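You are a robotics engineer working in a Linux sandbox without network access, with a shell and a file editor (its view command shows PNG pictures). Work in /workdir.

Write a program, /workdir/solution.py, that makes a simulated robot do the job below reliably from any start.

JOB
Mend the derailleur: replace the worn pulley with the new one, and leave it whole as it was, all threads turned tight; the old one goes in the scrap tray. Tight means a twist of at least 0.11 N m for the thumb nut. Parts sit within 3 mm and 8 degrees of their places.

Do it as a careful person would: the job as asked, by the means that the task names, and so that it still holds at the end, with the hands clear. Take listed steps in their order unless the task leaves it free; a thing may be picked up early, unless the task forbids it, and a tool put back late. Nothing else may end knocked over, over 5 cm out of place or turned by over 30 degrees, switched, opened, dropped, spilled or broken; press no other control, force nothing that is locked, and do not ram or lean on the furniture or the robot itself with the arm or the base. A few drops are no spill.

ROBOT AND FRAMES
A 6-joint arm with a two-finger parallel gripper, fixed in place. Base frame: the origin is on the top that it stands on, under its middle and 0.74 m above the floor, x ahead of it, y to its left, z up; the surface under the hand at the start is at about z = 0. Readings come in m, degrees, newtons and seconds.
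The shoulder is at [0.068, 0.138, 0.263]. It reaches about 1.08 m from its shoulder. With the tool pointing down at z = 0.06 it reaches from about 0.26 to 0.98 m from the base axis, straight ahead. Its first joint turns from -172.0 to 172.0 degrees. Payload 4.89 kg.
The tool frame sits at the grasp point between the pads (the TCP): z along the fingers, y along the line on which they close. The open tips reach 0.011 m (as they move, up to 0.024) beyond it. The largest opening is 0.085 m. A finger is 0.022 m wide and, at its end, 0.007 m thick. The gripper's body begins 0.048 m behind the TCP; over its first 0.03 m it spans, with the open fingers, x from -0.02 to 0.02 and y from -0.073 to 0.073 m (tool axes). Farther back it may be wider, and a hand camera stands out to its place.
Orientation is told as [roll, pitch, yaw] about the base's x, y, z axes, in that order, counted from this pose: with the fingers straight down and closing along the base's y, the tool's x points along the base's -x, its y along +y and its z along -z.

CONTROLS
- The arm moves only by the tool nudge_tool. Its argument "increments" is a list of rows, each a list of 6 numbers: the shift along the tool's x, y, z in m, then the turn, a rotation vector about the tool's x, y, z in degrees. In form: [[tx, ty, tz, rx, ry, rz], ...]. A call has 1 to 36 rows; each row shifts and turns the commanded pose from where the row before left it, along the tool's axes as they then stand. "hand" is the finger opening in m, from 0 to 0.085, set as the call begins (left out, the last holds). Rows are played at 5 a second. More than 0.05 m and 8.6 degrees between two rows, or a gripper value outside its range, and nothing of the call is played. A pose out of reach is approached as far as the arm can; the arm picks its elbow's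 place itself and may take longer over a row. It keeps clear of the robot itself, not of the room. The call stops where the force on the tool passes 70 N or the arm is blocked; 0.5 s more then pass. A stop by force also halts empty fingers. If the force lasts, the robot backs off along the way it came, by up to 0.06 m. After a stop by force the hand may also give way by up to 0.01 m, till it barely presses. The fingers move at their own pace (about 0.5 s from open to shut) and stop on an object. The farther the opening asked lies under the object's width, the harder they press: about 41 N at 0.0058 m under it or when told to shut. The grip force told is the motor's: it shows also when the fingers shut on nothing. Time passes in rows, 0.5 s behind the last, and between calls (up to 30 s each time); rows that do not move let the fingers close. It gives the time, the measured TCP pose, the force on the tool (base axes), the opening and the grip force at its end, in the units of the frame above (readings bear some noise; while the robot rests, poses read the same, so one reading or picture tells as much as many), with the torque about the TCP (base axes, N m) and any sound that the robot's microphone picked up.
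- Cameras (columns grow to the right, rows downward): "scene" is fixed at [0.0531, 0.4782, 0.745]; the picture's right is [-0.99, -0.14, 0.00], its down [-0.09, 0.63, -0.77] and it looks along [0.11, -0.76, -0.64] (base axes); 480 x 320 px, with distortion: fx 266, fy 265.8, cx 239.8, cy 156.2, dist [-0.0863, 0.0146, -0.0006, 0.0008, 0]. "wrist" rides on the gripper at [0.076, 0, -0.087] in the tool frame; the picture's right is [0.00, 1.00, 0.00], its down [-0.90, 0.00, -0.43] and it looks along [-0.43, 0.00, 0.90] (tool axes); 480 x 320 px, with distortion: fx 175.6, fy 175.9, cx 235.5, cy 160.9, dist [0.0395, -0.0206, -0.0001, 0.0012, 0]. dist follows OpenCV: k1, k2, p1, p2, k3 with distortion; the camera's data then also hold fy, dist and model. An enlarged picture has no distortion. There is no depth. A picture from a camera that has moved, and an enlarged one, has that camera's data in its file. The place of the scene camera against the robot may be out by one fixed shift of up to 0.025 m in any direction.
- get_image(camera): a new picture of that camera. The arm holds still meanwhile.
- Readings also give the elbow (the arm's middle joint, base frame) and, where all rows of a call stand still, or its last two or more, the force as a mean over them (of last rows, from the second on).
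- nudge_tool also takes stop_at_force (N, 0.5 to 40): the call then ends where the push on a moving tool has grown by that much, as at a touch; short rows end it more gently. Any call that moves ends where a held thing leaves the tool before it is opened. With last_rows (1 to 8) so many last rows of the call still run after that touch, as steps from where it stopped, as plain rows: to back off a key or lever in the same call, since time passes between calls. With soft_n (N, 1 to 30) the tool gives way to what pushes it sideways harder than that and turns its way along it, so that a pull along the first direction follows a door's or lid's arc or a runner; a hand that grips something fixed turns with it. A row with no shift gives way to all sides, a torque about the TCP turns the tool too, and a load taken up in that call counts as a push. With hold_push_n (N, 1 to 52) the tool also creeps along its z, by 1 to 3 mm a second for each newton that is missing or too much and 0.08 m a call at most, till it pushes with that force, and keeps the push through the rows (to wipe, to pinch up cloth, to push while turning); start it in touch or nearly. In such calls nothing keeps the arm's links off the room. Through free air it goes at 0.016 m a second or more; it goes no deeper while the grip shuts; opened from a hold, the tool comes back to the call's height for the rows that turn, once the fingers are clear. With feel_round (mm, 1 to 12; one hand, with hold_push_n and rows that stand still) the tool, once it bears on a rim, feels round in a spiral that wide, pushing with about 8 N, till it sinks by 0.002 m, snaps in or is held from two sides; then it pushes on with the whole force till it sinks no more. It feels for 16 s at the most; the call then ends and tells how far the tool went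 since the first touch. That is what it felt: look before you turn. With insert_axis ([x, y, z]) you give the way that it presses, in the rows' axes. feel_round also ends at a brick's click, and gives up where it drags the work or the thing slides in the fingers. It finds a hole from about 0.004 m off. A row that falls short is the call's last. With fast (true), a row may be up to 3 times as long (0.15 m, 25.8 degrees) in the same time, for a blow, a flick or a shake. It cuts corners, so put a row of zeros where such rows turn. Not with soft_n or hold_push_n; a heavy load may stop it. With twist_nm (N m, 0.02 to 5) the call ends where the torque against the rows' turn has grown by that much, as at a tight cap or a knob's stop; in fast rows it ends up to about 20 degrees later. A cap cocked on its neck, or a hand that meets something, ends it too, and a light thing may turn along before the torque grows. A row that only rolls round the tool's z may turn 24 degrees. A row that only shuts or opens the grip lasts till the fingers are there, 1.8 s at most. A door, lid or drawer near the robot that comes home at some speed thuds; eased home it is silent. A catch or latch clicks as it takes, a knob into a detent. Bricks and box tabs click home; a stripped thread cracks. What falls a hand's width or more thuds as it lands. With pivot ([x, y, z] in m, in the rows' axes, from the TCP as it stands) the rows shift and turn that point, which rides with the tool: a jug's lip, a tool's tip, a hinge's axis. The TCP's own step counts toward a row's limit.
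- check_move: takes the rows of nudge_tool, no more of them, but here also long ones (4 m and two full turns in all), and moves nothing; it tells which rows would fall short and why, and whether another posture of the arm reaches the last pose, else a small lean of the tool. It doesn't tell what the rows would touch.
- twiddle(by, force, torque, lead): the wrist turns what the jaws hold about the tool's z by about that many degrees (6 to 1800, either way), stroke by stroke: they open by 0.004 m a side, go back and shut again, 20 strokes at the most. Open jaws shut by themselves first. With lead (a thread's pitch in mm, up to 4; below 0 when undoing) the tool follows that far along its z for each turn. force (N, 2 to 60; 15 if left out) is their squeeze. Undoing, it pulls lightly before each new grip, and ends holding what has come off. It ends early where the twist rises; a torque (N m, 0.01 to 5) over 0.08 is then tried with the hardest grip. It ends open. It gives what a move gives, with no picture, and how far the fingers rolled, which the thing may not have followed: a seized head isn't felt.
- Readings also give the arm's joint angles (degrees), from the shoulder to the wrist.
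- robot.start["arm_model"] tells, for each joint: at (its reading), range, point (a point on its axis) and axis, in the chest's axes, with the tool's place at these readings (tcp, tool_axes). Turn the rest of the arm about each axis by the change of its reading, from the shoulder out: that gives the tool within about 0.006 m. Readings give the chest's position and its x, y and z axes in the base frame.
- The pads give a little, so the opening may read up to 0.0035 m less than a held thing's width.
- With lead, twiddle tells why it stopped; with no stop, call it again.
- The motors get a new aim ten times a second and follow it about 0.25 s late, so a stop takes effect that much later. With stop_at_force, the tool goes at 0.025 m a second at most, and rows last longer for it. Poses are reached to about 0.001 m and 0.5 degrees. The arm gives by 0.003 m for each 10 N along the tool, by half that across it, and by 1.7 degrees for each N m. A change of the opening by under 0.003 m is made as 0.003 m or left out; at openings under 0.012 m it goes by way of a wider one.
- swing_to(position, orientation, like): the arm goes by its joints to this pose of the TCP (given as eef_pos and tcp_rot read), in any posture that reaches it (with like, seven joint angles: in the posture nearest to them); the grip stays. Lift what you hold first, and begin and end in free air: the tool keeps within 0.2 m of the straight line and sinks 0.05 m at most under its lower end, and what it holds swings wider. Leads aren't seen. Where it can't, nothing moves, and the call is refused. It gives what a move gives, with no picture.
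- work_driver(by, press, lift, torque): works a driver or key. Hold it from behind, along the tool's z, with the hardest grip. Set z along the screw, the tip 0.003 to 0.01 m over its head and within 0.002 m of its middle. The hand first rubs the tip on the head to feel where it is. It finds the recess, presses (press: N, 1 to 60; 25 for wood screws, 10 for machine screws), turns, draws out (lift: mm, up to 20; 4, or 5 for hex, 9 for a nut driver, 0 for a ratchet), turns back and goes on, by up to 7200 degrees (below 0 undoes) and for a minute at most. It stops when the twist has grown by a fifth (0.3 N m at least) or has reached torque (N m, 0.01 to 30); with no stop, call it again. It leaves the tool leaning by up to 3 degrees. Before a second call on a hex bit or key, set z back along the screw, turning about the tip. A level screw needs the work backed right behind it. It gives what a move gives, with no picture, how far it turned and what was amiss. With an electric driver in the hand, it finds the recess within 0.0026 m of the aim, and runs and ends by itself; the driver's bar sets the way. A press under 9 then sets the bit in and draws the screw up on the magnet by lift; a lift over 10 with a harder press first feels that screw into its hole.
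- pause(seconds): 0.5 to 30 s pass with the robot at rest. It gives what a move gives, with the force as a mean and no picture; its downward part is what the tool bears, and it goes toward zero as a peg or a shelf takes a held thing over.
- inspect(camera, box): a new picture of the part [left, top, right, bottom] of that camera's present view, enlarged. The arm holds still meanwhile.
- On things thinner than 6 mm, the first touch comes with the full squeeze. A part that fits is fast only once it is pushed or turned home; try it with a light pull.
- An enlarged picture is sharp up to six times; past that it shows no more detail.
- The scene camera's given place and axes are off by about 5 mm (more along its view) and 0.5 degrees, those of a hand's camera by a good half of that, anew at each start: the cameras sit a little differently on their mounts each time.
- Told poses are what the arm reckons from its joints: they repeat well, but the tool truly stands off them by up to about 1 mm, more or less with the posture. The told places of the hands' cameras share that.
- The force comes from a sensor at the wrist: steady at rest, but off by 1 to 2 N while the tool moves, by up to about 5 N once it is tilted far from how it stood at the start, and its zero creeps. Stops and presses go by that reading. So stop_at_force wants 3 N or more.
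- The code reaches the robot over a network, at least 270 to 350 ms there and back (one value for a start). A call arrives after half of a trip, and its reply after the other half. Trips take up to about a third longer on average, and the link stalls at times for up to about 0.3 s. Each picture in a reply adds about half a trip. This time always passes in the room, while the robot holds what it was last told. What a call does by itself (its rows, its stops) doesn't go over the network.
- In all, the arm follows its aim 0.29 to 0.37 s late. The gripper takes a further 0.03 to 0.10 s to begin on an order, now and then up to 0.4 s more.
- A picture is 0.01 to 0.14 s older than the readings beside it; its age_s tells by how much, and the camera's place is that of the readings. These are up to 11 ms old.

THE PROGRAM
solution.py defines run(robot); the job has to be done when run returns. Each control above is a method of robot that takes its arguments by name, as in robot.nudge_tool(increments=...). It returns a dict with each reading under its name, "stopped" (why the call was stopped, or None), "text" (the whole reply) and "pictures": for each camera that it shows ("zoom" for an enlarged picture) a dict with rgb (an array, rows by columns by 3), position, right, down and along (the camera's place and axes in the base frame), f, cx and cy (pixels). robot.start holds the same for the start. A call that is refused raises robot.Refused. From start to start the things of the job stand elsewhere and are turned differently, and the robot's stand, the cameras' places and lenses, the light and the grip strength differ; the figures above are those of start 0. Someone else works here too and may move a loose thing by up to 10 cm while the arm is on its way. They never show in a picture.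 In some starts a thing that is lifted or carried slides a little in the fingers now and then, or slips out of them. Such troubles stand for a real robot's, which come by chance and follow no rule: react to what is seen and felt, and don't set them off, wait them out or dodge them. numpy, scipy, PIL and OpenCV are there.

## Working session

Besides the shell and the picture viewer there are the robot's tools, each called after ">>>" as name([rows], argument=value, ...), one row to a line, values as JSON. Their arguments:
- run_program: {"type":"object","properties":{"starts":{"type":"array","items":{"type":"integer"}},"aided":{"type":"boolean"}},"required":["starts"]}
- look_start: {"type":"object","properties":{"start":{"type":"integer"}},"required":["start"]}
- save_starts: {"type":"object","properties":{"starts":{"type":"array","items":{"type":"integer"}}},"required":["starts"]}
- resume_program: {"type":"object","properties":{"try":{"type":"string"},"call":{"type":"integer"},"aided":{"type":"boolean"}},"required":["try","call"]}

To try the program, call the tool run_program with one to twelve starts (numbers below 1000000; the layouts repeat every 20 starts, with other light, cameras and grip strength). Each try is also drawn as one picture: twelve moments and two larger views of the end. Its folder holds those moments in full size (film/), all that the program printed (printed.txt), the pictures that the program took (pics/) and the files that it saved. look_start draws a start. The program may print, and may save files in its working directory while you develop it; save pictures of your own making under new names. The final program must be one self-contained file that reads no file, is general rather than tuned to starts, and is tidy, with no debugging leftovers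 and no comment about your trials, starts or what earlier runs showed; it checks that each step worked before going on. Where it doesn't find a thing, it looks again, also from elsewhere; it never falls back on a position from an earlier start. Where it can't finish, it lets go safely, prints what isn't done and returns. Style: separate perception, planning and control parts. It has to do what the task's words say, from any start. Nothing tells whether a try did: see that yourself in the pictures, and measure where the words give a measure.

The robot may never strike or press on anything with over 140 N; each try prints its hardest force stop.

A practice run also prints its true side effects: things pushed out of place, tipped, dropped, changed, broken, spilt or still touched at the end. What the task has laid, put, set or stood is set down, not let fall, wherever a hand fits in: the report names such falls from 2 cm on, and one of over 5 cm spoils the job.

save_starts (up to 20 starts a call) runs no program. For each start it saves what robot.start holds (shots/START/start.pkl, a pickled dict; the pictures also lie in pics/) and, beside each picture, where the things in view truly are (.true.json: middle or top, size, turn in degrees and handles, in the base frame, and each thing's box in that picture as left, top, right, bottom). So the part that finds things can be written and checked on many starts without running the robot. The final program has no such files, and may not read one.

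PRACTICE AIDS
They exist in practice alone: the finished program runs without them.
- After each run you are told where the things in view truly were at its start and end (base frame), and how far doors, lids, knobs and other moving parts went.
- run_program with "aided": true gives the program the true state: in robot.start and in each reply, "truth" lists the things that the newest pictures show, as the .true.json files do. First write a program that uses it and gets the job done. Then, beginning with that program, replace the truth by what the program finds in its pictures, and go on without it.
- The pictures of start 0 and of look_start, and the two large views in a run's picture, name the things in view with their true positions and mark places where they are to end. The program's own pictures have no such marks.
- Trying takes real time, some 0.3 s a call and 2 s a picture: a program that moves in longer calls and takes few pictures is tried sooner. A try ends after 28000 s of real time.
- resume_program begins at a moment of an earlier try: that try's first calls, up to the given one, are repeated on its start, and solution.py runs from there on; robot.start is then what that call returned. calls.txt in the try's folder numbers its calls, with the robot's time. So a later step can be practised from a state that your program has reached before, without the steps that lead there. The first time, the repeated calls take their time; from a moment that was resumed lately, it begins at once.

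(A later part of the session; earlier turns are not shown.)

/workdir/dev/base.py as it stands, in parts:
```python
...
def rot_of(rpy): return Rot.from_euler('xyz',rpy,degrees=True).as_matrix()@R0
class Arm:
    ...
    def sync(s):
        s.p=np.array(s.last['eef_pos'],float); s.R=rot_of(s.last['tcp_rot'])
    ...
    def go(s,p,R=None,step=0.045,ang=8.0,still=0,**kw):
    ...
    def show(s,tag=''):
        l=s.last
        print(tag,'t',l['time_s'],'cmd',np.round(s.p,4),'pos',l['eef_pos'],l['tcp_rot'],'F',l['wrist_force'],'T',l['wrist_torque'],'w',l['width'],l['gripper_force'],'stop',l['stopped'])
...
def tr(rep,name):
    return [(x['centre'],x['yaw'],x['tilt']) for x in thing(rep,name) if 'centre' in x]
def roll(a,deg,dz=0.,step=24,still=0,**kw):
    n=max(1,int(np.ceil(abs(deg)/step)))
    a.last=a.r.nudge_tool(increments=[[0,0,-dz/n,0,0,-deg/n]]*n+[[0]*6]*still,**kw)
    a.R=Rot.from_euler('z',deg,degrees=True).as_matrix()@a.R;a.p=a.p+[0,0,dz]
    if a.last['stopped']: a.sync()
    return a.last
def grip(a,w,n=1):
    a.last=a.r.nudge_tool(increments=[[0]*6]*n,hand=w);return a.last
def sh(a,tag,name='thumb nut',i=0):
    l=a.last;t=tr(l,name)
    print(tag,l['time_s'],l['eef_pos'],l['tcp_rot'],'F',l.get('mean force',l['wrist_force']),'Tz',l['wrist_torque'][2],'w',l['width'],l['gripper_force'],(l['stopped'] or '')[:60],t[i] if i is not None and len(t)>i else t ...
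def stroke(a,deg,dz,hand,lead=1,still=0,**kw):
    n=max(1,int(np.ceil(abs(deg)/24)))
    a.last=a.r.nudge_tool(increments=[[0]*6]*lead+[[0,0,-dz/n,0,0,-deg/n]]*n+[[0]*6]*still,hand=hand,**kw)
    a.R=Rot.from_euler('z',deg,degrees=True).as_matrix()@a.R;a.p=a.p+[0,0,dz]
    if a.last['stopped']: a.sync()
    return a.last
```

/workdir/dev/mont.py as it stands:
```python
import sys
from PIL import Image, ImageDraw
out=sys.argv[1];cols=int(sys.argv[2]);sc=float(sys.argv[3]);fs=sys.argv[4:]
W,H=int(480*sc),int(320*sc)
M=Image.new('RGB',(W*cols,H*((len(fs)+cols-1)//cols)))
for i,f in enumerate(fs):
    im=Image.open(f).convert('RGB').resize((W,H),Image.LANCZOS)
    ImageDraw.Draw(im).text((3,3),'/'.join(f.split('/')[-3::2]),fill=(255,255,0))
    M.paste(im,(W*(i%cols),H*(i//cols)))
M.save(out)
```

>>> run_program(starts=[9], aided=true)

```text
start 9: the program ran to its end; ended at 201 s after 105 calls; force stops 0; side effects: jw nut1 is still touched; picture: runs/006_start9/film.png
truly, at the start (base frame, m): upper pulley middle [0.336, -0.09, 0.038], turned 180.0 degrees; new pulley middle [0.428, 0.002, 0.005], turned 154.0 degrees; cage plate middle [0.37, -0.09, 0.049], turned 180.0 degrees; thumb nut middle [0.404, -0.09, 0.052], turned 180.0 degrees; thumb nut middle [0.336, -0.09, 0.052], turned 180.0 degrees; worn pulley middle [0.404, -0.09, 0.038], turned 180.0 degrees; scrap tray top [0.575, -0.099, 0.004], turned 44.0 degrees; scrap tray middle [0.575, -0.099, 0.014], turned 44.0 degrees; leaflet middle [0.337, -0.39, 0.133], turned -176.0 degrees
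truly, at the end (base frame, m): upper pulley middle [0.336, -0.09, 0.038], turned 180.0 degrees; new pulley middle [0.428, 0.002, 0.005], turned 154.0 degrees; cage plate middle [0.37, -0.09, 0.049], turned 180.0 degrees; thumb nut middle [0.403, -0.099, 0.072], turned 108.0 degrees; thumb nut middle [0.336, -0.09, 0.052], turned 180.0 degrees; worn pulley middle [0.404, -0.09, 0.038], turned 180.0 degrees; scrap tray top [0.575, -0.099, 0.004], turned 44.0 degrees; scrap tray middle [0.575, -0.099, 0.014], turned 44.0 degrees; leaflet middle [0.337, -0.39, 0.133], turned -176.0 degrees
.9  ([0.404, -0.09, 0.056], 107.0, 0) 
turn29 133.8 [0.4042, -0.0895, 0.073] [0.1, -0.2, 30.0] F [3.0, 2.5, 0.3] Tz -0.05 w 0.0216 33.1  ([0.404, -0.09, 0.056], 167.0, 0) 
   pull 135.4 [0.4042, -0.0895, 0.073] [0.1, -0.2, 30.1] F [3.67, 2.29, -2.98] Tz -0.04 w 0.0216 33.6  ([0.404, -0.09, 0.056], 167.0, 0) 
turn30 141.0 [0.4041, -0.0896, 0.073] [0.1, -0.1, 29.9] F [0.2, 0.2, 0.5] Tz -0.04 w 0.0216 28.7  ([0.404, -0.09, 0.056], -133.0, 0) 
   pull 142.7 [0.4041, -0.0896, 0.073] [0.1, -0.1, 29.9] F [0.51, -0.13, -2.87] Tz -0.02 w 0.0216 29.5  ([0.404, -0.09, 0.056], -133.0, 0) 
turn31 148.2 [0.4042, -0.0895, 0.0732] [0.1, -0.2, 29.5] F [2.1, 2.9, 3.0] Tz -0.04 w 0.0216 32.4  ([0.404, -0.09, 0.057], -73.0, 0) 
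   pull 149.9 [0.4042, -0.0895, 0.0732] [0.2, -0.3, 29.8] F [3.71, 1.74, -2.95] Tz 0.0 w 0.0216 32.9  ([0.404, -0.09, 0.057], -73.0, 0) 
turn32 155.5 [0.4044, -0.0894, 0.0722] [0.1, 0.0, 29.9] F [0.3, 0.2, 0.0] Tz -0.05 w 0.0216 30.2  ([0.404, -0.09, 0.057], -14.0, 0) 
   pull 157.1 [0.4044, -0.0894, 0.0723] [0.1, 0.0, 29.9] F [0.83, -0.39, -6.37] Tz -0.01 w 0.0216 30.0  ([0.404, -0.09, 0.057], -14.0, 0) 
turn33 162.7 [0.4044, -0.0894, 0.0724] [0.0, -0.3, 29.7] F [3.1, 2.0, 0.0] Tz -0.04 w 0.0216 29.1  ([0.404, -0.09, 0.057], 46.0, 0) 
   pull 164.3 [0.4044, -0.0894, 0.0724] [0.0, -0.3, 29.9] F [4.01, 1.55, -6.08] Tz 0.0 w 0.0216 29.1  ([0.404, -0.09, 0.057], 46.0, 0) 
turn34 169.9 [0.4043, -0.0897, 0.0727] [0.0, 0.1, 30.0] F [0.4, 0.2, 0.0] Tz -0.05 w 0.0216 29.1  ([0.404, -0.09, 0.057], 106.0, 0) 
   pull 171.5 [0.4043, -0.0897, 0.0727] [0.0, 0.1, 30.1] F [0.9, -0.45, -5.99] Tz -0.03 w 0.0216 28.8  ([0.404, -0.09, 0.057], 106.0, 0) 
turn35 177.0 [0.4044, -0.0896, 0.0728] [0.1, 0.0, 29.8] F [3.4, 1.8, -0.2] Tz -0.04 w 0.0216 33.7  ([0.404, -0.09, 0.057], 166.0, 0) 
   pull 178.7 [0.4044, -0.0896, 0.0728] [0.1, 0.0, 29.9] F [1.37, -0.34, -5.57] Tz -0.01 w 0.0216 33.5  ([0.404, -0.09, 0.057], 166.0, 0) 
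turn36 184.2 [0.4046, -0.0899, 0.0731] [-0.1, -0.2, 29.9] F [-0.1, 0.9, 3.0] Tz -0.01 w 0.0216 29.3  ([0.404, -0.09, 0.057], -135.0, 0) 
   pull 185.8 [0.4042, -0.09, 0.0741] [-0.1, -0.2, 29.9] F [0.91, 1.17, -0.47] Tz -0.01 w 0.0216 30.0  ([0.404, -0.09, 0.058], -135.0, 0) 
   pull 187.9 [0.4041, -0.0897, 0.0783] [-0.1, -0.2, 29.9] F [-0.31, 0.46, -0.73] Tz -0.03 w 0.0216 29.6  ([0.404, -0.09, 0.062], -135.0, 0) 
   pull 189.5 [0.4039, -0.0899, 0.0986] [-0.1, -0.2, 29.9] F [-0.32, 0.36, -0.65] Tz -0.03 w 0.0216 30.0  ([0.404, -0.09, 0.083], -135.0, 0)
```

```bash
cd /workdir; P=runs/006_start9; cat $P/printed.txt | cut -c1-170;  python3 dev/mont.py pics/m1.png 2 1.3 $(ls $P/pics/*zoom.png); tail -15 $P/calls.txt
```

```text
 t 1.9 cmd [ 0.404 -0.09   0.15 ] pos [0.4035, -0.0897, 0.1507] [0.1, 0.2, -30.0] F [0.3, 0.2, 0.6] T [-0.01, 0.03, -0.02] w 0.0288 0.0 stop None
 t 3.7 cmd [ 0.404  -0.09    0.0725] pos [0.4038, -0.0894, 0.0727] [0.0, 0.2, -29.9] F [0.1, 0.0, 0.3] T [0.02, 0.0, -0.01] w 0.0288 0.0 stop None
turn28 126.5 [0.4041, -0.0896, 0.0729] [0.1, -0.1, 30.0] F [-0.7, 0.2, 0.1] Tz -0.04 w 0.0216 29.5  ([0.404, -0.09, 0.056], 107.0, 0) 
   pull 128.2 [0.4041, -0.0896, 0.0729] [0.1, -0.1, 30.0] F [0.47, -0.39, -5.94] Tz -0.02 w 0.0216 28.9  ([0.404, -0.09, 0.056], 107.0, 0) 
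turn29 133.8 [0.4042, -0.0895, 0.073] [0.1, -0.2, 30.0] F [3.0, 2.5, 0.3] Tz -0.05 w 0.0216 33.1  ([0.404, -0.09, 0.056], 167.0, 0) 
   pull 135.4 [0.4042, -0.0895, 0.073] [0.1, -0.2, 30.1] F [3.67, 2.29, -2.98] Tz -0.04 w 0.0216 33.6  ([0.404, -0.09, 0.056], 167.0, 0) 
turn30 141.0 [0.4041, -0.0896, 0.073] [0.1, -0.1, 29.9] F [0.2, 0.2, 0.5] Tz -0.04 w 0.0216 28.7  ([0.404, -0.09, 0.056], -133.0, 0) 
   pull 142.7 [0.4041, -0.0896, 0.073] [0.1, -0.1, 29.9] F [0.51, -0.13, -2.87] Tz -0.02 w 0.0216 29.5  ([0.404, -0.09, 0.056], -133.0, 0) 
turn31 148.2 [0.4042, -0.0895, 0.0732] [0.1, -0.2, 29.5] F [2.1, 2.9, 3.0] Tz -0.04 w 0.0216 32.4  ([0.404, -0.09, 0.057], -73.0, 0) 
   pull 149.9 [0.4042, -0.0895, 0.0732] [0.2, -0.3, 29.8] F [3.71, 1.74, -2.95] Tz 0.0 w 0.0216 32.9  ([0.404, -0.09, 0.057], -73.0, 0) 
turn32 155.5 [0.4044, -0.0894, 0.0722] [0.1, 0.0, 29.9] F [0.3, 0.2, 0.0] Tz -0.05 w 0.0216 30.2  ([0.404, -0.09, 0.057], -14.0, 0) 
   pull 157.1 [0.4044, -0.0894, 0.0723] [0.1, 0.0, 29.9] F [0.83, -0.39, -6.37] Tz -0.01 w 0.0216 30.0  ([0.404, -0.09, 0.057], -14.0, 0) 
turn33 162.7 [0.4044, -0.0894, 0.0724] [0.0, -0.3, 29.7] F [3.1, 2.0, 0.0] Tz -0.04 w 0.0216 29.1  ([0.404, -0.09, 0.057], 46.0, 0) 
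   pull 164.3 [0.4044, -0.0894, 0.0724] [0.0, -0.3, 29.9] F [4.01, 1.55, -6.08] Tz 0.0 w 0.0216 29.1  ([0.404, -0.09, 0.057], 46.0, 0) 
turn34 169.9 [0.4043, -0.0897, 0.0727] [0.0, 0.1, 30.0] F [0.4, 0.2, 0.0] Tz -0.05 w 0.0216 29.1  ([0.404, -0.09, 0.057], 106.0, 0) 
   pull 171.5 [0.4043, -0.0897, 0.0727] [0.0, 0.1, 30.1] F [0.9, -0.45, -5.99] Tz -0.03 w 0.0216 28.8  ([0.404, -0.09, 0.057], 106.0, 0) 
turn35 177.0 [0.4044, -0.0896, 0.0728] [0.1, 0.0, 29.8] F [3.4, 1.8, -0.2] Tz -0.04 w 0.0216 33.7  ([0.404, -0.09, 0.057], 166.0, 0) 
   pull 178.7 [0.4044, -0.0896, 0.0728] [0.1, 0.0, 29.9] F [1.37, -0.34, -5.57] Tz -0.01 w 0.0216 33.5  ([0.404, -0.09, 0.057], 166.0, 0) 
turn36 184.2 [0.4046, -0.0899, 0.0731] [-0.1, -0.2, 29.9] F [-0.1, 0.9, 3.0] Tz -0.01 w 0.0216 29.3  ([0.404, -0.09, 0.057], -135.0, 0) 
   pull 185.8 [0.4042, -0.09, 0.0741] [-0.1, -0.2, 29.9] F [0.91, 1.17, -0.47] Tz -0.01 w 0.0216 30.0  ([0.404, -0.09, 0.058], -135.0, 0) 
   pull 187.9 [0.4041, -0.0897, 0.0783] [-0.1, -0.2, 29.9] F [-0.31, 0.46, -0.73] Tz -0.03 w 0.0216 29.6  ([0.404, -0.09, 0.062], -135.0, 0) 
   pull 189.5 [0.4039, -0.0899, 0.0986] [-0.1, -0.2, 29.9] F [-0.32, 0.36, -0.65] Tz -0.03 w 0.0216 30.0  ([0.404, -0.09, 0.083], -135.0, 0) 
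91 181.9 s nudge_tool
92 184.2 s nudge_tool
93 185.8 s nudge_tool
94 186.1 s inspect
95 187.9 s nudge_tool
96 189.5 s nudge_tool
97 189.9 s inspect
98 194.0 s nudge_tool
99 195.3 s nudge_tool
100 195.6 s get_image
101 196.2 s inspect
102 198.2 s nudge_tool
103 199.4 s nudge_tool
104 199.8 s get_image
105 200.3 s inspect
```

View /workdir/pics/m1.png

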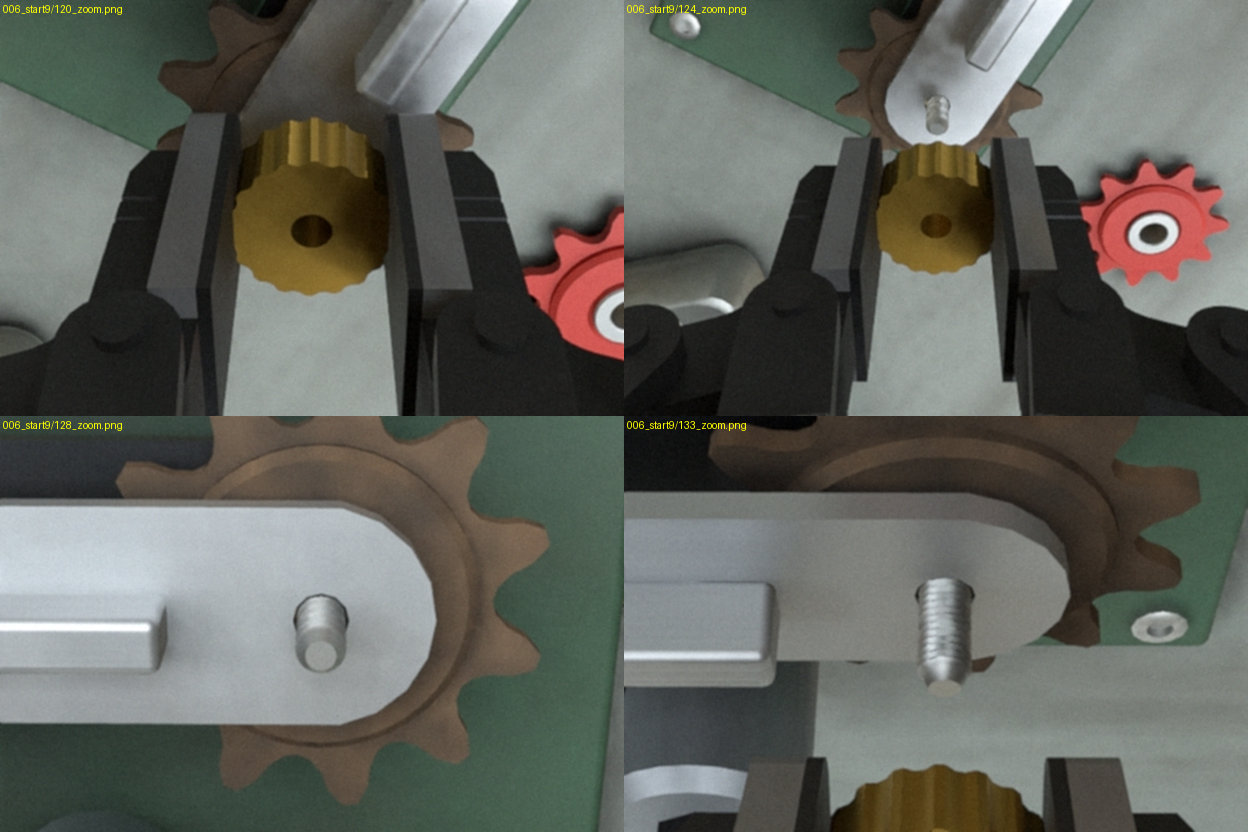

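```bash
cd /workdir; cat dev/base.py > solution.py; cat >> solution.py <<'EOF'
def run(robot):
    a=Arm(robot)
    R=rot_of([0,0,0])
    a.go([0.404,-0.09,0.15],R,hand=0.029);a.show()
    def n(rows,**kw):
        l=robot.nudge_tool(increments=rows,**kw);return l
    def rep(tag,rows,k,**kw):
        out=[]
        for i in range(k):
            l=n(rows,**kw);out.append(np.round(np.array(l['eef_pos'])*1000-[404,-90,150],1).tolist())
        print(tag,l['time_s'],l['tcp_rot'],out)
    Z=[0.]*6
    rep('still',[Z],3)
    rep('z+0.2',[[0,0,-0.0002,0,0,0]],10)
    rep('still',[Z],2)
    rep('x+0.2',[[-0.0002,0,0,0,0,0]],10)
    rep('y+0.2',[[0,0.0002,0,0,0,0]],10)
    rep('y-0.5',[[0,-0.0005,0,0,0,0]],4)
    rep('x-0.5',[[0.0005,0,0,0,0,0]],4)
    rep('z-0.5',[[0,0,0.0005,0,0,0]],4)
    rep('detour0',[[0,0,-0.005,0,0,0],[0,0,0.005,0,0,0]],6)
    rep('detour x+0.2',[[0,0,-0.005,0,0,0],[-0.0002,0,0.005,0,0,0]],8)
    rep('detour0 20',[[0,0,-0.02,0,0,0],[0,0,0.02,0,0,0],Z,Z],6)
    rep('roll',[[0,0,0,0,0,20],[0,0,0,0,0,-20]],6)
    rep('roll z+0.2',[[0,0,-0.0002,0,0,20],[0,0,0,0,0,-20]],8)
    rep('slow down 10 up 10',[[0,0,-0.01,0,0,0]]+[[0,0,0.001,0,0,0]]*10,5)
    rep('stopforce',[[0,0,-0.01,0,0,0]]+[[0,0,0.01,0,0,0]],5,stop_at_force=10)
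EOF
```

```text
(no output)
```

>>> run_program(starts=[9])

```text
start 9: the program ran to its end; ended at 137 s after 92 calls; force stops 0; side effects: none; picture: runs/007_start9/film.png
truly, at the start (base frame, m): upper pulley middle [0.336, -0.09, 0.038], turned 180.0 degrees; new pulley middle [0.428, 0.002, 0.005], turned 154.0 degrees; cage plate middle [0.37, -0.09, 0.049], turned 180.0 degrees; thumb nut middle [0.404, -0.09, 0.052], turned 180.0 degrees; thumb nut middle [0.336, -0.09, 0.052], turned 180.0 degrees; worn pulley middle [0.404, -0.09, 0.038], turned 180.0 degrees; scrap tray top [0.575, -0.099, 0.004], turned 44.0 degrees; scrap tray middle [0.575, -0.099, 0.014], turned 44.0 degrees; leaflet middle [0.337, -0.39, 0.133], turned -176.0 degrees
truly, at the end (base frame, m): upper pulley middle [0.336, -0.09, 0.038], turned 180.0 degrees; new pulley middle [0.428, 0.002, 0.005], turned 154.0 degrees; cage plate middle [0.37, -0.09, 0.049], turned 180.0 degrees; thumb nut middle [0.404, -0.09, 0.052], turned 180.0 degrees; thumb nut middle [0.336, -0.09, 0.052], turned 180.0 degrees; worn pulley middle [0.404, -0.09, 0.038], turned 180.0 degrees; scrap tray top [0.575, -0.099, 0.004], turned 44.0 degrees; scrap tray middle [0.575, -0.099, 0.014], turned 44.0 degrees; leaflet middle [0.337, -0.39, 0.133], turned -176.0 degrees
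 t 1.9 cmd [ 0.404 -0.09   0.15 ] pos [0.4038, -0.0896, 0.1506] [0.2, -0.1, -0.1] F [0.0, 0.2, 0.2] T [-0.01, 0.0, -0.02] w 0.0288 0.0 stop None
still 5.7 [0.1, 0.0, -0.1] [[-0.1, 0.5, 0.7], [-0.1, 0.5, 0.7], [-0.1, 0.5, 0.7]]
z+0.2 18.1 [0.1, -0.1, -0.1] [[-0.1, 0.5, 0.7], [-0.1, 0.5, 0.7], [-0.1, 0.5, 0.7], [-0.1, 0.5, 0.7], [-0.1, 0.5, 0.7], [-0.1, 0.4, 1.4], [-0.1, 0.4, 1.3], [-0.1, 0.4, 1.3], [-0.1, 0.4, 1.3], [-0.1, 0.5, 2.4]]
still 20.6 [0.1, 0.0, -0.1] [[-0.1, 0.5, 2.4], [-0.1, 0.5, 2.4]]
x+0.2 33.1 [0.1, 0.0, -0.1] [[-0.1, 0.5, 2.4], [-0.1, 0.5, 2.4], [0.3, -0.5, 2.4], [0.3, -0.5, 2.4], [1.2, 0.1, 2.4], [1.2, 0.1, 2.4], [1.2, 0.1, 2.4], [1.2, 0.1, 2.4], [1.2, 0.1, 2.4], [1.2, 0.1, 2.4]]
y+0.2 45.5 [0.1, 0.0, -0.1] [[2.1, 0.6, 2.3], [2.1, 0.6, 2.3], [2.1, 0.6, 2.3], [2.1, 0.6, 2.3], [2.1, 0.6, 2.3], [1.8, 1.5, 2.2], [1.7, 1.4, 2.2], [1.7, 1.4, 2.2], [1.7, 1.4, 2.2], [1.7, 1.4, 2.2]]
y-0.5 50.5 [0.1, 0.0, -0.1] [[1.7, 1.4, 2.2], [1.8, 1.4, 2.2], [2.2, 0.5, 2.4], [2.2, 0.6, 2.4]]
x-0.5 55.5 [0.1, -0.1, -0.1] [[1.2, 0.1, 2.4], [1.2, 0.1, 2.3], [0.4, -0.4, 2.3], [0.0, 0.1, 2.2]]
z-0.5 60.7 [0.1, 0.0, -0.1] [[0.0, 0.2, 1.1], [0.1, 0.1, 1.3], [0.0, 0.0, 0.5], [0.0, 0.0, 0.5]]
detour0 69.2 [0.1, 0.0, -0.1] [[0.1, -0.1, 0.0], [0.2, -0.2, 0.3], [0.2, -0.1, 0.0], [0.1, -0.1, 0.6], [0.2, -0.2, 0.0], [0.2, -0.2, 0.5]]
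detour x+0.2 80.7 [0.1, 0.0, -0.1] [[0.3, -0.3, 0.2], [0.4, -0.3, 0.4], [0.5, -0.4, 0.6], [0.6, -0.4, -0.1], [0.5, -0.4, 0.5], [1.2, 0.1, 0.2], [1.3, 0.0, 0.4], [1.4, -0.1, -0.1]]
detour0 20 91.6 [0.1, 0.0, -0.1] [[1.4, 0.0, 0.2], [1.3, 0.0, 0.2], [1.3, 0.0, 0.4], [1.4, 0.0, -0.3], [1.5, -0.1, 0.2], [1.6, -0.1, 0.2]]
roll 100.3 [0.0, -0.1, 0.0] [[1.6, -0.1, 0.2], [1.6, -0.2, 0.2], [1.6, -0.2, 0.1], [1.6, -0.2, 0.1], [1.6, -0.3, 0.0], [1.6, -0.3, 0.0]]
roll z+0.2 111.8 [-0.1, 0.0, -0.1] [[1.6, -0.3, -0.1], [1.6, -0.3, 0.7], [1.6, -0.3, 0.7], [1.6, -0.3, 0.6], [1.6, -0.3, 0.6], [1.5, -0.5, 1.2], [1.5, -0.5, 1.1], [1.5, -0.5, 1.1]]
slow down 10 up 10 128.1 [-0.1, 0.0, 0.0] [[1.3, -0.2, 1.3], [1.3, -0.2, 1.2], [1.6, -0.4, 2.1], [1.5, -0.4, 1.2], [1.5, -0.5, 1.5]]
stopforce 137.2 [-0.1, 0.0, 0.0] [[1.3, 0.1, 1.8], [1.2, 0.2, 1.9], [1.2, 0.2, 1.5], [1.1, 0.2, 2.0], [1.0, 0.3, 1.6]]
```

```bash
cd /workdir; P=runs/007_start9; head -9 $P/printed.txt 
```

```text
 t 1.9 cmd [ 0.404 -0.09   0.15 ] pos [0.4038, -0.0896, 0.1506] [0.2, -0.1, -0.1] F [0.0, 0.2, 0.2] T [-0.01, 0.0, -0.02] w 0.0288 0.0 stop None
still 5.7 [0.1, 0.0, -0.1] [[-0.1, 0.5, 0.7], [-0.1, 0.5, 0.7], [-0.1, 0.5, 0.7]]
z+0.2 18.1 [0.1, -0.1, -0.1] [[-0.1, 0.5, 0.7], [-0.1, 0.5, 0.7], [-0.1, 0.5, 0.7], [-0.1, 0.5, 0.7], [-0.1, 0.5, 0.7], [-0.1, 0.4, 1.4], [-0.1, 0.4, 1.3], [-0.1, 0.4, 1.3], [-0.1, 0.4, 1.3], [-0.1, 0.5, 2.4]]
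still 20.6 [0.1, 0.0, -0.1] [[-0.1, 0.5, 2.4], [-0.1, 0.5, 2.4]]
x+0.2 33.1 [0.1, 0.0, -0.1] [[-0.1, 0.5, 2.4], [-0.1, 0.5, 2.4], [0.3, -0.5, 2.4], [0.3, -0.5, 2.4], [1.2, 0.1, 2.4], [1.2, 0.1, 2.4], [1.2, 0.1, 2.4], [1.2, 0.1, 2.4], [1.2, 0.1, 2.4], [1.2, 0.1, 2.4]]
y+0.2 45.5 [0.1, 0.0, -0.1] [[2.1, 0.6, 2.3], [2.1, 0.6, 2.3], [2.1, 0.6, 2.3], [2.1, 0.6, 2.3], [2.1, 0.6, 2.3], [1.8, 1.5, 2.2], [1.7, 1.4, 2.2], [1.7, 1.4, 2.2], [1.7, 1.4, 2.2], [1.7, 1.4, 2.2]]
y-0.5 50.5 [0.1, 0.0, -0.1] [[1.7, 1.4, 2.2], [1.8, 1.4, 2.2], [2.2, 0.5, 2.4], [2.2, 0.6, 2.4]]
x-0.5 55.5 [0.1, -0.1, -0.1] [[1.2, 0.1, 2.4], [1.2, 0.1, 2.3], [0.4, -0.4, 2.3], [0.0, 0.1, 2.2]]
z-0.5 60.7 [0.1, 0.0, -0.1] [[0.0, 0.2, 1.1], [0.1, 0.1, 1.3], [0.0, 0.0, 0.5], [0.0, 0.0, 0.5]]
```

```bash
cd /workdir; cat dev/base.py > solution.py; cat >> solution.py <<'EOF'
def run(robot):
    a=Arm(robot)
    a.go([0.4042,-0.0898,0.083],rot_of([0,0,30]));sh(a,'above')
    a.go([0.4042,-0.0898,0.068],stop_at_force=4,step=0.002);sh(a,'down')
    a.sync()
    for i in range(50):
        stroke(a,-60,0,0.016,still=2,twist_nm=0.08);sh(a,'turn%d'%i)
        if a.last['stopped']: break
        if i<4:
            a.go(a.p+[0,0,0.002],still=2);sh(a,'   pull')
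            a.go(a.p-[0,0,0.002])
        stroke(a,60,0,0.029)
    print(a.last['text'])
    a.last=robot.nudge_tool(increments=[[0]*6],hand=0.029)
    a.sync()
    a.go([0.4042,-0.0898,0.0725],rot_of([0,0,30]))
    grip(a,0.0,2)
    for i in range(40):
        roll(a,-3,still=2);sh(a,'tight')
        if i==19:
            stroke(a,60,0,0.029);grip(a,0.0,2)
    print(a.last['text'])
EOF
```

```text
(no output)
```

>>> resume_program(try="006_start9", call=96, aided=true)

```text
start 9: the program ran to its end; ended at 278 s after 52 calls; force stops 0; side effects: jw nut1 is still touched; picture: runs/008_start9/film.png
truly, at the start (base frame, m): upper pulley middle [0.336, -0.09, 0.038], turned 180.0 degrees; new pulley middle [0.428, 0.002, 0.005], turned 154.0 degrees; cage plate middle [0.37, -0.09, 0.049], turned 180.0 degrees; thumb nut middle [0.404, -0.09, 0.052], turned 180.0 degrees; thumb nut middle [0.336, -0.09, 0.052], turned 180.0 degrees; worn pulley middle [0.404, -0.09, 0.038], turned 180.0 degrees; scrap tray top [0.575, -0.099, 0.004], turned 44.0 degrees; scrap tray middle [0.575, -0.099, 0.014], turned 44.0 degrees; leaflet middle [0.337, -0.39, 0.133], turned -176.0 degrees
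truly, at the end (base frame, m): upper pulley middle [0.336, -0.09, 0.038], turned 180.0 degrees; new pulley middle [0.428, 0.002, 0.005], turned 154.0 degrees; cage plate middle [0.37, -0.09, 0.049], turned 180.0 degrees; thumb nut middle [0.404, -0.09, 0.057], turned 17.0 degrees; thumb nut middle [0.336, -0.09, 0.052], turned 180.0 degrees; worn pulley middle [0.404, -0.09, 0.038], turned 180.0 degrees; scrap tray top [0.575, -0.099, 0.004], turned 44.0 degrees; scrap tray middle [0.575, -0.099, 0.014], turned 44.0 degrees; leaflet middle [0.337, -0.39, 0.133], turned -176.0 degrees
6 38.8  ([0.404, -0.09, 0.057], 62.0, 0) 
tight 254.7 [0.4042, -0.0895, 0.0729] [0.0, 0.2, 12.2] F [-0.06, 0.2, 0.2] Tz -0.01 w 0.0216 38.4  ([0.404, -0.09, 0.057], 59.0, 0) 
tight 256.3 [0.4042, -0.0895, 0.0729] [0.0, 0.2, 9.2] F [0.02, 0.16, 0.48] Tz 0.01 w 0.0216 39.2  ([0.404, -0.09, 0.057], 55.0, 0) 
tight 258.0 [0.4042, -0.0894, 0.0729] [0.0, 0.2, 6.3] F [-0.13, 0.04, 0.18] Tz 0.0 w 0.0216 38.4  ([0.404, -0.09, 0.057], 53.0, 0) 
tight 259.6 [0.4042, -0.0894, 0.0729] [0.0, 0.2, 3.1] F [0.0, 0.36, 0.47] Tz 0.0 w 0.0216 39.0  ([0.404, -0.09, 0.057], 49.0, 0) 
tight 261.2 [0.4042, -0.0894, 0.0729] [0.0, 0.2, 0.4] F [-0.34, 0.11, 0.29] Tz 0.0 w 0.0216 39.3  ([0.404, -0.09, 0.057], 47.0, 0) 
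tight 262.9 [0.4042, -0.0894, 0.0728] [0.0, 0.2, -2.7] F [-0.04, 0.12, 0.29] Tz -0.01 w 0.0216 38.4  ([0.404, -0.09, 0.057], 44.0, 0) 
tight 264.5 [0.4042, -0.0894, 0.0728] [0.0, 0.2, -5.8] F [-0.01, 0.12, 0.42] Tz 0.0 w 0.0216 38.5  ([0.404, -0.09, 0.057], 40.0, 0) 
tight 266.1 [0.4042, -0.0893, 0.0728] [0.0, 0.2, -8.6] F [-0.07, 0.19, 0.28] Tz 0.0 w 0.0216 38.4  ([0.404, -0.09, 0.057], 38.0, 0) 
tight 267.8 [0.4042, -0.0893, 0.0728] [0.0, 0.2, -11.8] F [0.0, 0.01, 0.52] Tz -0.02 w 0.0216 39.1  ([0.404, -0.09, 0.057], 35.0, 0) 
tight 269.4 [0.4042, -0.0893, 0.0728] [0.0, 0.2, -14.8] F [-0.19, 0.1, 0.42] Tz 0.0 w 0.0216 39.4  ([0.404, -0.09, 0.057], 32.0, 0) 
tight 271.1 [0.4042, -0.0893, 0.0728] [0.0, 0.3, -17.8] F [-1.18, 2.14, 0.61] Tz 0.01 w 0.0216 38.8  ([0.404, -0.09, 0.057], 29.0, 0) 
tight 272.7 [0.4042, -0.0893, 0.0728] [0.0, 0.2, -20.8] F [-1.42, 2.74, 1.0] Tz 0.02 w 0.0216 39.4  ([0.404, -0.09, 0.057], 26.0, 0) 
tight 274.4 [0.4042, -0.0892, 0.0728] [-0.1, 0.3, -23.8] F [-1.47, 3.84, 1.0] Tz -0.01 w 0.0216 38.8  ([0.404, -0.09, 0.057], 23.0, 0) 
tight 276.0 [0.4042, -0.0893, 0.0728] [0.0, 0.2, -26.9] F [-1.27, 3.63, 0.93] Tz 0.0 w 0.0216 38.8  ([0.404, -0.09, 0.057], 20.0, 0) 
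tight 277.6 [0.4042, -0.0892, 0.0727] [0.0, 0.1, -29.7] F [-1.25, 2.76, 1.15] Tz 0.02 w 0.0216 38.7  ([0.404, -0.09, 0.057], 17.0, 0) 
time_s: 277.6
eef_pos: [0.4042, -0.0892, 0.0727]
tcp_rot: [0.0, 0.1, -29.7]
wrist_force: [-1.4, 2.7, 1.5]
mean force: [-1.25, 2.76, 1.15]
wrist_torque: [0.18, 0.07, 0.02]
width: 0.0216
gripper_force: 38.7
joint angles: [-36.7, 11.6, 0.0, 146.8, 158.2, 90.0, -7.0]
elbow: [0.133, -0.0449, 0.6792]
joints allow a turn about the tool's z of: [180.0, -160.0]
chest position: [0.0, 0.0001, 0.2631]
chest axes: [[1.0, 0.0, 0.0], [0.0, 1.0, 0.0], [0.0, 0.0, 1.0]]
```

```bash
cd /workdir; P=$(ls -d runs/* | tail -1); echo $P; grep -v "^turn[12][0-9]" $P/printed.txt | cut -c1-190 | head -75
```

```text
runs/008_start9
above 190.7 [0.4042, -0.0898, 0.0829] [-0.1, 0.3, 29.9] F [0.1, 0.4, 0.1] Tz -0.01 w 0.0216 29.8  ([0.404, -0.09, 0.067], -135.0, 1) 
down 193.1 [0.4042, -0.0895, 0.0731] [0.0, 0.2, 29.8] F [0.2, 0.5, 1.5] Tz -0.05 w 0.0216 29.8 stopped in row 7: the force on the tool changed by as much a ([0.404, -0.09, 0.057], -134.0, 0)
turn0 195.8 [0.4042, -0.0894, 0.0729] [0.0, 0.2, -29.9] F [1.11, 4.71, 0.85] Tz -0.03 w 0.0216 28.7  ([0.404, -0.09, 0.057], 166.0, 0) 
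   pull 197.4 [0.4042, -0.0894, 0.0729] [0.1, 0.2, -29.9] F [2.76, 4.06, -5.25] Tz -0.03 w 0.0216 29.0  ([0.404, -0.09, 0.057], 166.0, 0) 
turn1 203.3 [0.404, -0.0894, 0.073] [0.2, 0.1, -1.6] F [-0.9, 1.0, 0.5] Tz -0.01 w 0.0216 33.1 stopped in row 4: the torque grew by the amount asked; the c ([0.404, -0.09, 0.057], 135.0, 0) 
time_s: 203.3
eef_pos: [0.404, -0.0894, 0.073]
tcp_rot: [0.2, 0.1, -1.6]
wrist_force: [-0.9, 1.0, 0.5]
wrist_torque: [-0.02, -0.04, -0.01]
width: 0.0216
gripper_force: 33.1
joint angles: [-36.8, 11.5, 0.0, 146.8, 158.0, 89.9, -35.2]
elbow: [0.1319, -0.0449, 0.679]
joints allow a turn about the tool's z of: [210.0, -140.0]
chest position: [0.0, 0.0001, 0.2631]
chest axes: [[1.0, 0.0, 0.0], [0.0, 1.0, 0.0], [0.0, 0.0, 1.0]]
stopped in row 4: the torque grew by the amount asked; the commanded pose is now the measured one
tight 210.2 [0.4041, -0.0897, 0.0731] [0.1, 0.1, 27.4] F [0.18, -0.22, 0.24] Tz 0.01 w 0.0216 39.2  ([0.404, -0.09, 0.057], 133.0, 0) 
tight 211.9 [0.4041, -0.0896, 0.0731] [0.1, 0.1, 24.3] F [-0.24, -0.01, 0.27] Tz 0.02 w 0.0216 38.8  ([0.404, -0.09, 0.057], 130.0, 0) 
tight 213.6 [0.4041, -0.0896, 0.0731] [0.1, 0.1, 21.1] F [-0.17, 0.23, 0.23] Tz 0.01 w 0.0216 38.8  ([0.404, -0.09, 0.057], 126.0, 0) 
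tight 215.2 [0.4041, -0.0896, 0.0731] [0.1, 0.1, 18.4] F [-0.28, -0.08, 0.18] Tz -0.01 w 0.0216 39.2  ([0.404, -0.09, 0.057], 124.0, 0) 
tight 216.9 [0.4041, -0.0896, 0.073] [0.1, 0.1, 15.4] F [-0.08, 0.32, 0.3] Tz 0.0 w 0.0216 39.2  ([0.404, -0.09, 0.057], 121.0, 0) 
tight 218.6 [0.4041, -0.0895, 0.073] [0.1, 0.1, 12.3] F [-0.06, 0.2, 0.31] Tz 0.0 w 0.0216 38.5  ([0.404, -0.09, 0.057], 118.0, 0) 
tight 220.2 [0.4041, -0.0895, 0.073] [0.1, 0.1, 9.3] F [-0.14, 0.3, 0.19] Tz -0.01 w 0.0216 38.8  ([0.404, -0.09, 0.057], 115.0, 0) 
tight 221.8 [0.4041, -0.0895, 0.073] [0.1, 0.1, 6.3] F [-0.05, 0.09, 0.21] Tz 0.0 w 0.0216 38.8  ([0.404, -0.09, 0.057], 112.0, 0) 
tight 223.5 [0.4041, -0.0895, 0.073] [0.1, 0.1, 3.3] F [0.04, 0.24, 0.26] Tz 0.02 w 0.0216 39.2  ([0.404, -0.09, 0.057], 109.0, 0) 
tight 225.1 [0.4041, -0.0894, 0.073] [0.1, 0.1, 0.2] F [-0.14, -0.08, 0.17] Tz 0.02 w 0.0216 39.1  ([0.404, -0.09, 0.057], 106.0, 0) 
tight 226.7 [0.4041, -0.0894, 0.073] [0.1, 0.1, -3.0] F [-0.15, 0.3, 0.21] Tz -0.02 w 0.0216 39.1  ([0.404, -0.09, 0.057], 102.0, 0) 
tight 228.4 [0.4041, -0.0894, 0.073] [0.1, 0.1, -5.5] F [-0.27, 0.16, 0.17] Tz -0.01 w 0.0216 38.7  ([0.404, -0.09, 0.057], 100.0, 0) 
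tight 230.0 [0.4041, -0.0894, 0.073] [0.1, 0.1, -8.6] F [0.03, 0.16, 0.33] Tz -0.01 w 0.0216 39.0  ([0.404, -0.09, 0.057], 97.0, 0) 
tight 231.6 [0.404, -0.0893, 0.073] [0.1, 0.1, -11.7] F [-1.58, 2.66, 0.94] Tz 0.0 w 0.0216 38.7  ([0.404, -0.09, 0.057], 94.0, 0) 
tight 233.3 [0.404, -0.0893, 0.073] [0.1, 0.0, -14.7] F [-1.72, 2.4, 0.91] Tz 0.0 w 0.0216 38.2  ([0.404, -0.09, 0.057], 91.0, 0) 
tight 234.9 [0.404, -0.0893, 0.073] [0.2, 0.0, -17.7] F [-1.9, 2.59, 1.02] Tz 0.0 w 0.0216 39.0  ([0.404, -0.09, 0.057], 88.0, 0) 
tight 236.6 [0.4041, -0.0893, 0.0729] [0.2, 0.2, -20.8] F [-2.11, 2.9, 0.98] Tz 0.0 w 0.0216 38.9  ([0.404, -0.09, 0.057], 85.0, 0) 
tight 238.2 [0.4041, -0.0892, 0.0729] [0.2, 0.0, -23.9] F [-1.77, 2.86, 1.23] Tz 0.02 w 0.0216 39.1  ([0.404, -0.09, 0.057], 82.0, 0) 
tight 239.8 [0.4041, -0.0892, 0.0729] [0.1, 0.1, -26.9] F [-2.03, 2.75, 1.19] Tz 0.01 w 0.0216 39.2  ([0.404, -0.09, 0.057], 79.0, 0) 
tight 241.5 [0.4041, -0.0892, 0.0729] [0.2, 0.0, -29.7] F [-1.59, 2.87, 1.28] Tz -0.01 w 0.0216 38.5  ([0.404, -0.09, 0.057], 76.0, 0) 
tight 246.7 [0.4042, -0.0896, 0.0729] [-0.1, 0.2, 27.4] F [0.0, -0.15, 0.56] Tz 0.0 w 0.0216 38.9  ([0.404, -0.09, 0.057], 74.0, 0) 
tight 248.3 [0.4042, -0.0896, 0.0729] [-0.1, 0.2, 24.4] F [-0.11, 0.06, 0.53] Tz 0.0 w 0.0216 38.6  ([0.404, -0.09, 0.057], 71.0, 0) 
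tight 249.9 [0.4042, -0.0895, 0.0729] [0.0, 0.2, 21.3] F [-0.09, -0.03, 0.27] Tz 0.01 w 0.0216 38.5  ([0.404, -0.09, 0.057], 68.0, 0) 
tight 251.5 [0.4042, -0.0895, 0.0729] [0.0, 0.2, 18.3] F [-0.1, 0.18, 0.05] Tz -0.01 w 0.0216 38.4  ([0.404, -0.09, 0.057], 65.0, 0) 
tight 253.1 [0.4042, -0.0895, 0.0729] [0.0, 0.2, 15.3] F [-0.18, 0.24, 0.49] Tz 0.0 w 0.0216 38.8  ([0.404, -0.09, 0.057], 62.0, 0) 
tight 254.7 [0.4042, -0.0895, 0.0729] [0.0, 0.2, 12.2] F [-0.06, 0.2, 0.2] Tz -0.01 w 0.0216 38.4  ([0.404, -0.09, 0.057], 59.0, 0) 
tight 256.3 [0.4042, -0.0895, 0.0729] [0.0, 0.2, 9.2] F [0.02, 0.16, 0.48] Tz 0.01 w 0.0216 39.2  ([0.404, -0.09, 0.057], 55.0, 0) 
tight 258.0 [0.4042, -0.0894, 0.0729] [0.0, 0.2, 6.3] F [-0.13, 0.04, 0.18] Tz 0.0 w 0.0216 38.4  ([0.404, -0.09, 0.057], 53.0, 0) 
tight 259.6 [0.4042, -0.0894, 0.0729] [0.0, 0.2, 3.1] F [0.0, 0.36, 0.47] Tz 0.0 w 0.0216 39.0  ([0.404, -0.09, 0.057], 49.0, 0) 
tight 261.2 [0.4042, -0.0894, 0.0729] [0.0, 0.2, 0.4] F [-0.34, 0.11, 0.29] Tz 0.0 w 0.0216 39.3  ([0.404, -0.09, 0.057], 47.0, 0) 
tight 262.9 [0.4042, -0.0894, 0.0728] [0.0, 0.2, -2.7] F [-0.04, 0.12, 0.29] Tz -0.01 w 0.0216 38.4  ([0.404, -0.09, 0.057], 44.0, 0) 
tight 264.5 [0.4042, -0.0894, 0.0728] [0.0, 0.2, -5.8] F [-0.01, 0.12, 0.42] Tz 0.0 w 0.0216 38.5  ([0.404, -0.09, 0.057], 40.0, 0) 
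tight 266.1 [0.4042, -0.0893, 0.0728] [0.0, 0.2, -8.6] F [-0.07, 0.19, 0.28] Tz 0.0 w 0.0216 38.4  ([0.404, -0.09, 0.057], 38.0, 0) 
tight 267.8 [0.4042, -0.0893, 0.0728] [0.0, 0.2, -11.8] F [0.0, 0.01, 0.52] Tz -0.02 w 0.0216 39.1  ([0.404, -0.09, 0.057], 35.0, 0) 
tight 269.4 [0.4042, -0.0893, 0.0728] [0.0, 0.2, -14.8] F [-0.19, 0.1, 0.42] Tz 0.0 w 0.0216 39.4  ([0.404, -0.09, 0.057], 32.0, 0) 
tight 271.1 [0.4042, -0.0893, 0.0728] [0.0, 0.3, -17.8] F [-1.18, 2.14, 0.61] Tz 0.01 w 0.0216 38.8  ([0.404, -0.09, 0.057], 29.0, 0) 
tight 272.7 [0.4042, -0.0893, 0.0728] [0.0, 0.2, -20.8] F [-1.42, 2.74, 1.0] Tz 0.02 w 0.0216 39.4  ([0.404, -0.09, 0.057], 26.0, 0) 
tight 274.4 [0.4042, -0.0892, 0.0728] [-0.1, 0.3, -23.8] F [-1.47, 3.84, 1.0] Tz -0.01 w 0.0216 38.8  ([0.404, -0.09, 0.057], 23.0, 0) 
tight 276.0 [0.4042, -0.0893, 0.0728] [0.0, 0.2, -26.9] F [-1.27, 3.63, 0.93] Tz 0.0 w 0.0216 38.8  ([0.404, -0.09, 0.057], 20.0, 0) 
tight 277.6 [0.4042, -0.0892, 0.0727] [0.0, 0.1, -29.7] F [-1.25, 2.76, 1.15] Tz 0.02 w 0.0216 38.7  ([0.404, -0.09, 0.057], 17.0, 0) 
time_s: 277.6
eef_pos: [0.4042, -0.0892, 0.0727]
tcp_rot: [0.0, 0.1, -29.7]
wrist_force: [-1.4, 2.7, 1.5]
mean force: [-1.25, 2.76, 1.15]
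wrist_torque: [0.18, 0.07, 0.02]
width: 0.0216
gripper_force: 38.7
joint angles: [-36.7, 11.6, 0.0, 146.8, 158.2, 90.0, -7.0]
elbow: [0.133, -0.0449, 0.6792]
joints allow a turn about the tool's z of: [180.0, -160.0]
chest position: [0.0, 0.0001, 0.2631]
chest axes: [[1.0, 0.0, 0.0], [0.0, 1.0, 0.0], [0.0, 0.0, 1.0]]
```

```bash
cd /workdir; cat dev/base.py > solution.py; cat >> solution.py <<'EOF'
def run(robot):
    a=Arm(robot)
    a.go([0.4042,-0.0898,0.083],rot_of([0,0,30]))
    a.go([0.4042,-0.0898,0.068],stop_at_force=4,step=0.002)
    a.sync()
    out=[]
    for i in range(35):
        stroke(a,-60,0,0.016);out.append(a.last['wrist_torque'][2])
        stroke(a,60,0,0.029)
    print(out);sh(a,'before')
    for k in range(5):
        grip(a,0.0,2);out=[]
        for i in range(15):
            roll(a,-4);out.append((a.last['wrist_torque'][2],tr(a.last,'thumb nut')[0][1]))
            if 'crack' in a.last['text'] or 'sound' in a.last['text']: print(a.last['text'])
        print(out)
        stroke(a,60,0,0.029)
    sh(a,'end')
EOF
```

```text
(no output)
```

>>> resume_program(try="006_start9", call=96, aided=true)

```text
start 9: the program ran to its end; ended at 461 s after 157 calls; force stops 0; side effects: none; picture: runs/009_start9/film.png
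truly, at the start (base frame, m): upper pulley middle [0.336, -0.09, 0.038], turned 180.0 degrees; new pulley middle [0.428, 0.002, 0.005], turned 154.0 degrees; cage plate middle [0.37, -0.09, 0.049], turned 180.0 degrees; thumb nut middle [0.404, -0.09, 0.052], turned 180.0 degrees; thumb nut middle [0.336, -0.09, 0.052], turned 180.0 degrees; worn pulley middle [0.404, -0.09, 0.038], turned 180.0 degrees; scrap tray top [0.575, -0.099, 0.004], turned 44.0 degrees; scrap tray middle [0.575, -0.099, 0.014], turned 44.0 degrees; leaflet middle [0.337, -0.39, 0.133], turned -176.0 degrees
truly, at the end (base frame, m): upper pulley middle [0.336, -0.09, 0.038], turned 180.0 degrees; new pulley middle [0.428, 0.002, 0.005], turned 154.0 degrees; cage plate middle [0.37, -0.09, 0.049], turned 180.0 degrees; thumb nut middle [0.404, -0.09, 0.052], turned -136.0 degrees; thumb nut middle [0.336, -0.09, 0.052], turned 180.0 degrees; worn pulley middle [0.404, -0.09, 0.038], turned 180.0 degrees; scrap tray top [0.575, -0.099, 0.004], turned 44.0 degrees; scrap tray middle [0.575, -0.099, 0.014], turned 44.0 degrees; leaflet middle [0.337, -0.39, 0.133], turned -176.0 degrees
[0.0, -0.01, 0.01, 0.01, 0.0, 0.0, 0.0, -0.01, -0.01, 0.0, 0.0, 0.01, 0.0, 0.02, 0.01, 0.01, 0.01, 0.01, 0.0, 0.0, 0.01, 0.0, 0.0, 0.03, 0.0, 0.0, 0.01, 0.01, 0.01, 0.0, 0.0, 0.01, 0.01, 0.01, -0.01]
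before 347.1 [0.4043, -0.0901, 0.0731] [-0.1, 0.3, 30.1] F [-0.5, -0.1, 0.2] Tz 0.0 w 0.0288 0.1  ([0.404, -0.09, 0.052], -70.0, 0) 
[(0.0, -74.0), (0.0, -78.0), (0.0, -82.0), (0.0, -86.0), (0.01, -90.0), (0.02, -94.0), (0.0, -98.0), (0.01, -102.0), (0.01, -106.0), (0.04, -110.0), (0.05, -114.0), (0.1, -118.0), (0.13, -122.0), (0.16, -126.0), (0.17, -129.0)]
[(0.18, -132.0), (0.17, -136.0), (0.23, -136.0), (0.26, -136.0), (0.2, -136.0), (0.26, -136.0), (0.22, -136.0), (0.22, -136.0), (0.17, -136.0), (0.18, -136.0), (0.21, -136.0), (0.13, -136.0), (0.19, -136.0), (0.23, -136.0), (0.25, -136.0)]
[(0.15, -136.0), (0.19, -136.0), (0.23, -136.0), (0.27, -136.0), (0.21, -136.0), (0.25, -136.0), (0.25, -136.0), (0.17, -136.0), (0.15, -136.0), (0.15, -136.0), (0.21, -136.0), (0.15, -136.0), (0.19, -136.0), (0.22, -136.0), (0.25, -136.0)]
[(0.11, -136.0), (0.2, -136.0), (0.25, -136.0), (0.25, -136.0), (0.19, -136.0), (0.23, -136.0), (0.27, -136.0), (0.21, -136.0), (0.14, -136.0), (0.15, -136.0), (0.21, -136.0), (0.13, -136.0), (0.18, -136.0), (0.23, -136.0), (0.26, -136.0)]
[(0.1, -136.0), (0.17, -136.0), (0.24, -136.0), (0.25, -136.0), (0.2, -136.0), (0.24, -136.0), (0.26, -136.0), (0.2, -136.0), (0.15, -136.0), (0.16, -136.0), (0.2, -136.0), (0.12, -136.0), (0.18, -136.0), (0.2, -136.0), (0.27, -136.0)]
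end 460.3 [0.404, -0.09, 0.0733] [-0.1, 0.2, 30.2] F [-0.7, 0.1, -0.2] Tz 0.0 w 0.0292 0.0  ([0.404, -0.09, 0.052], -136.0, 0)
```

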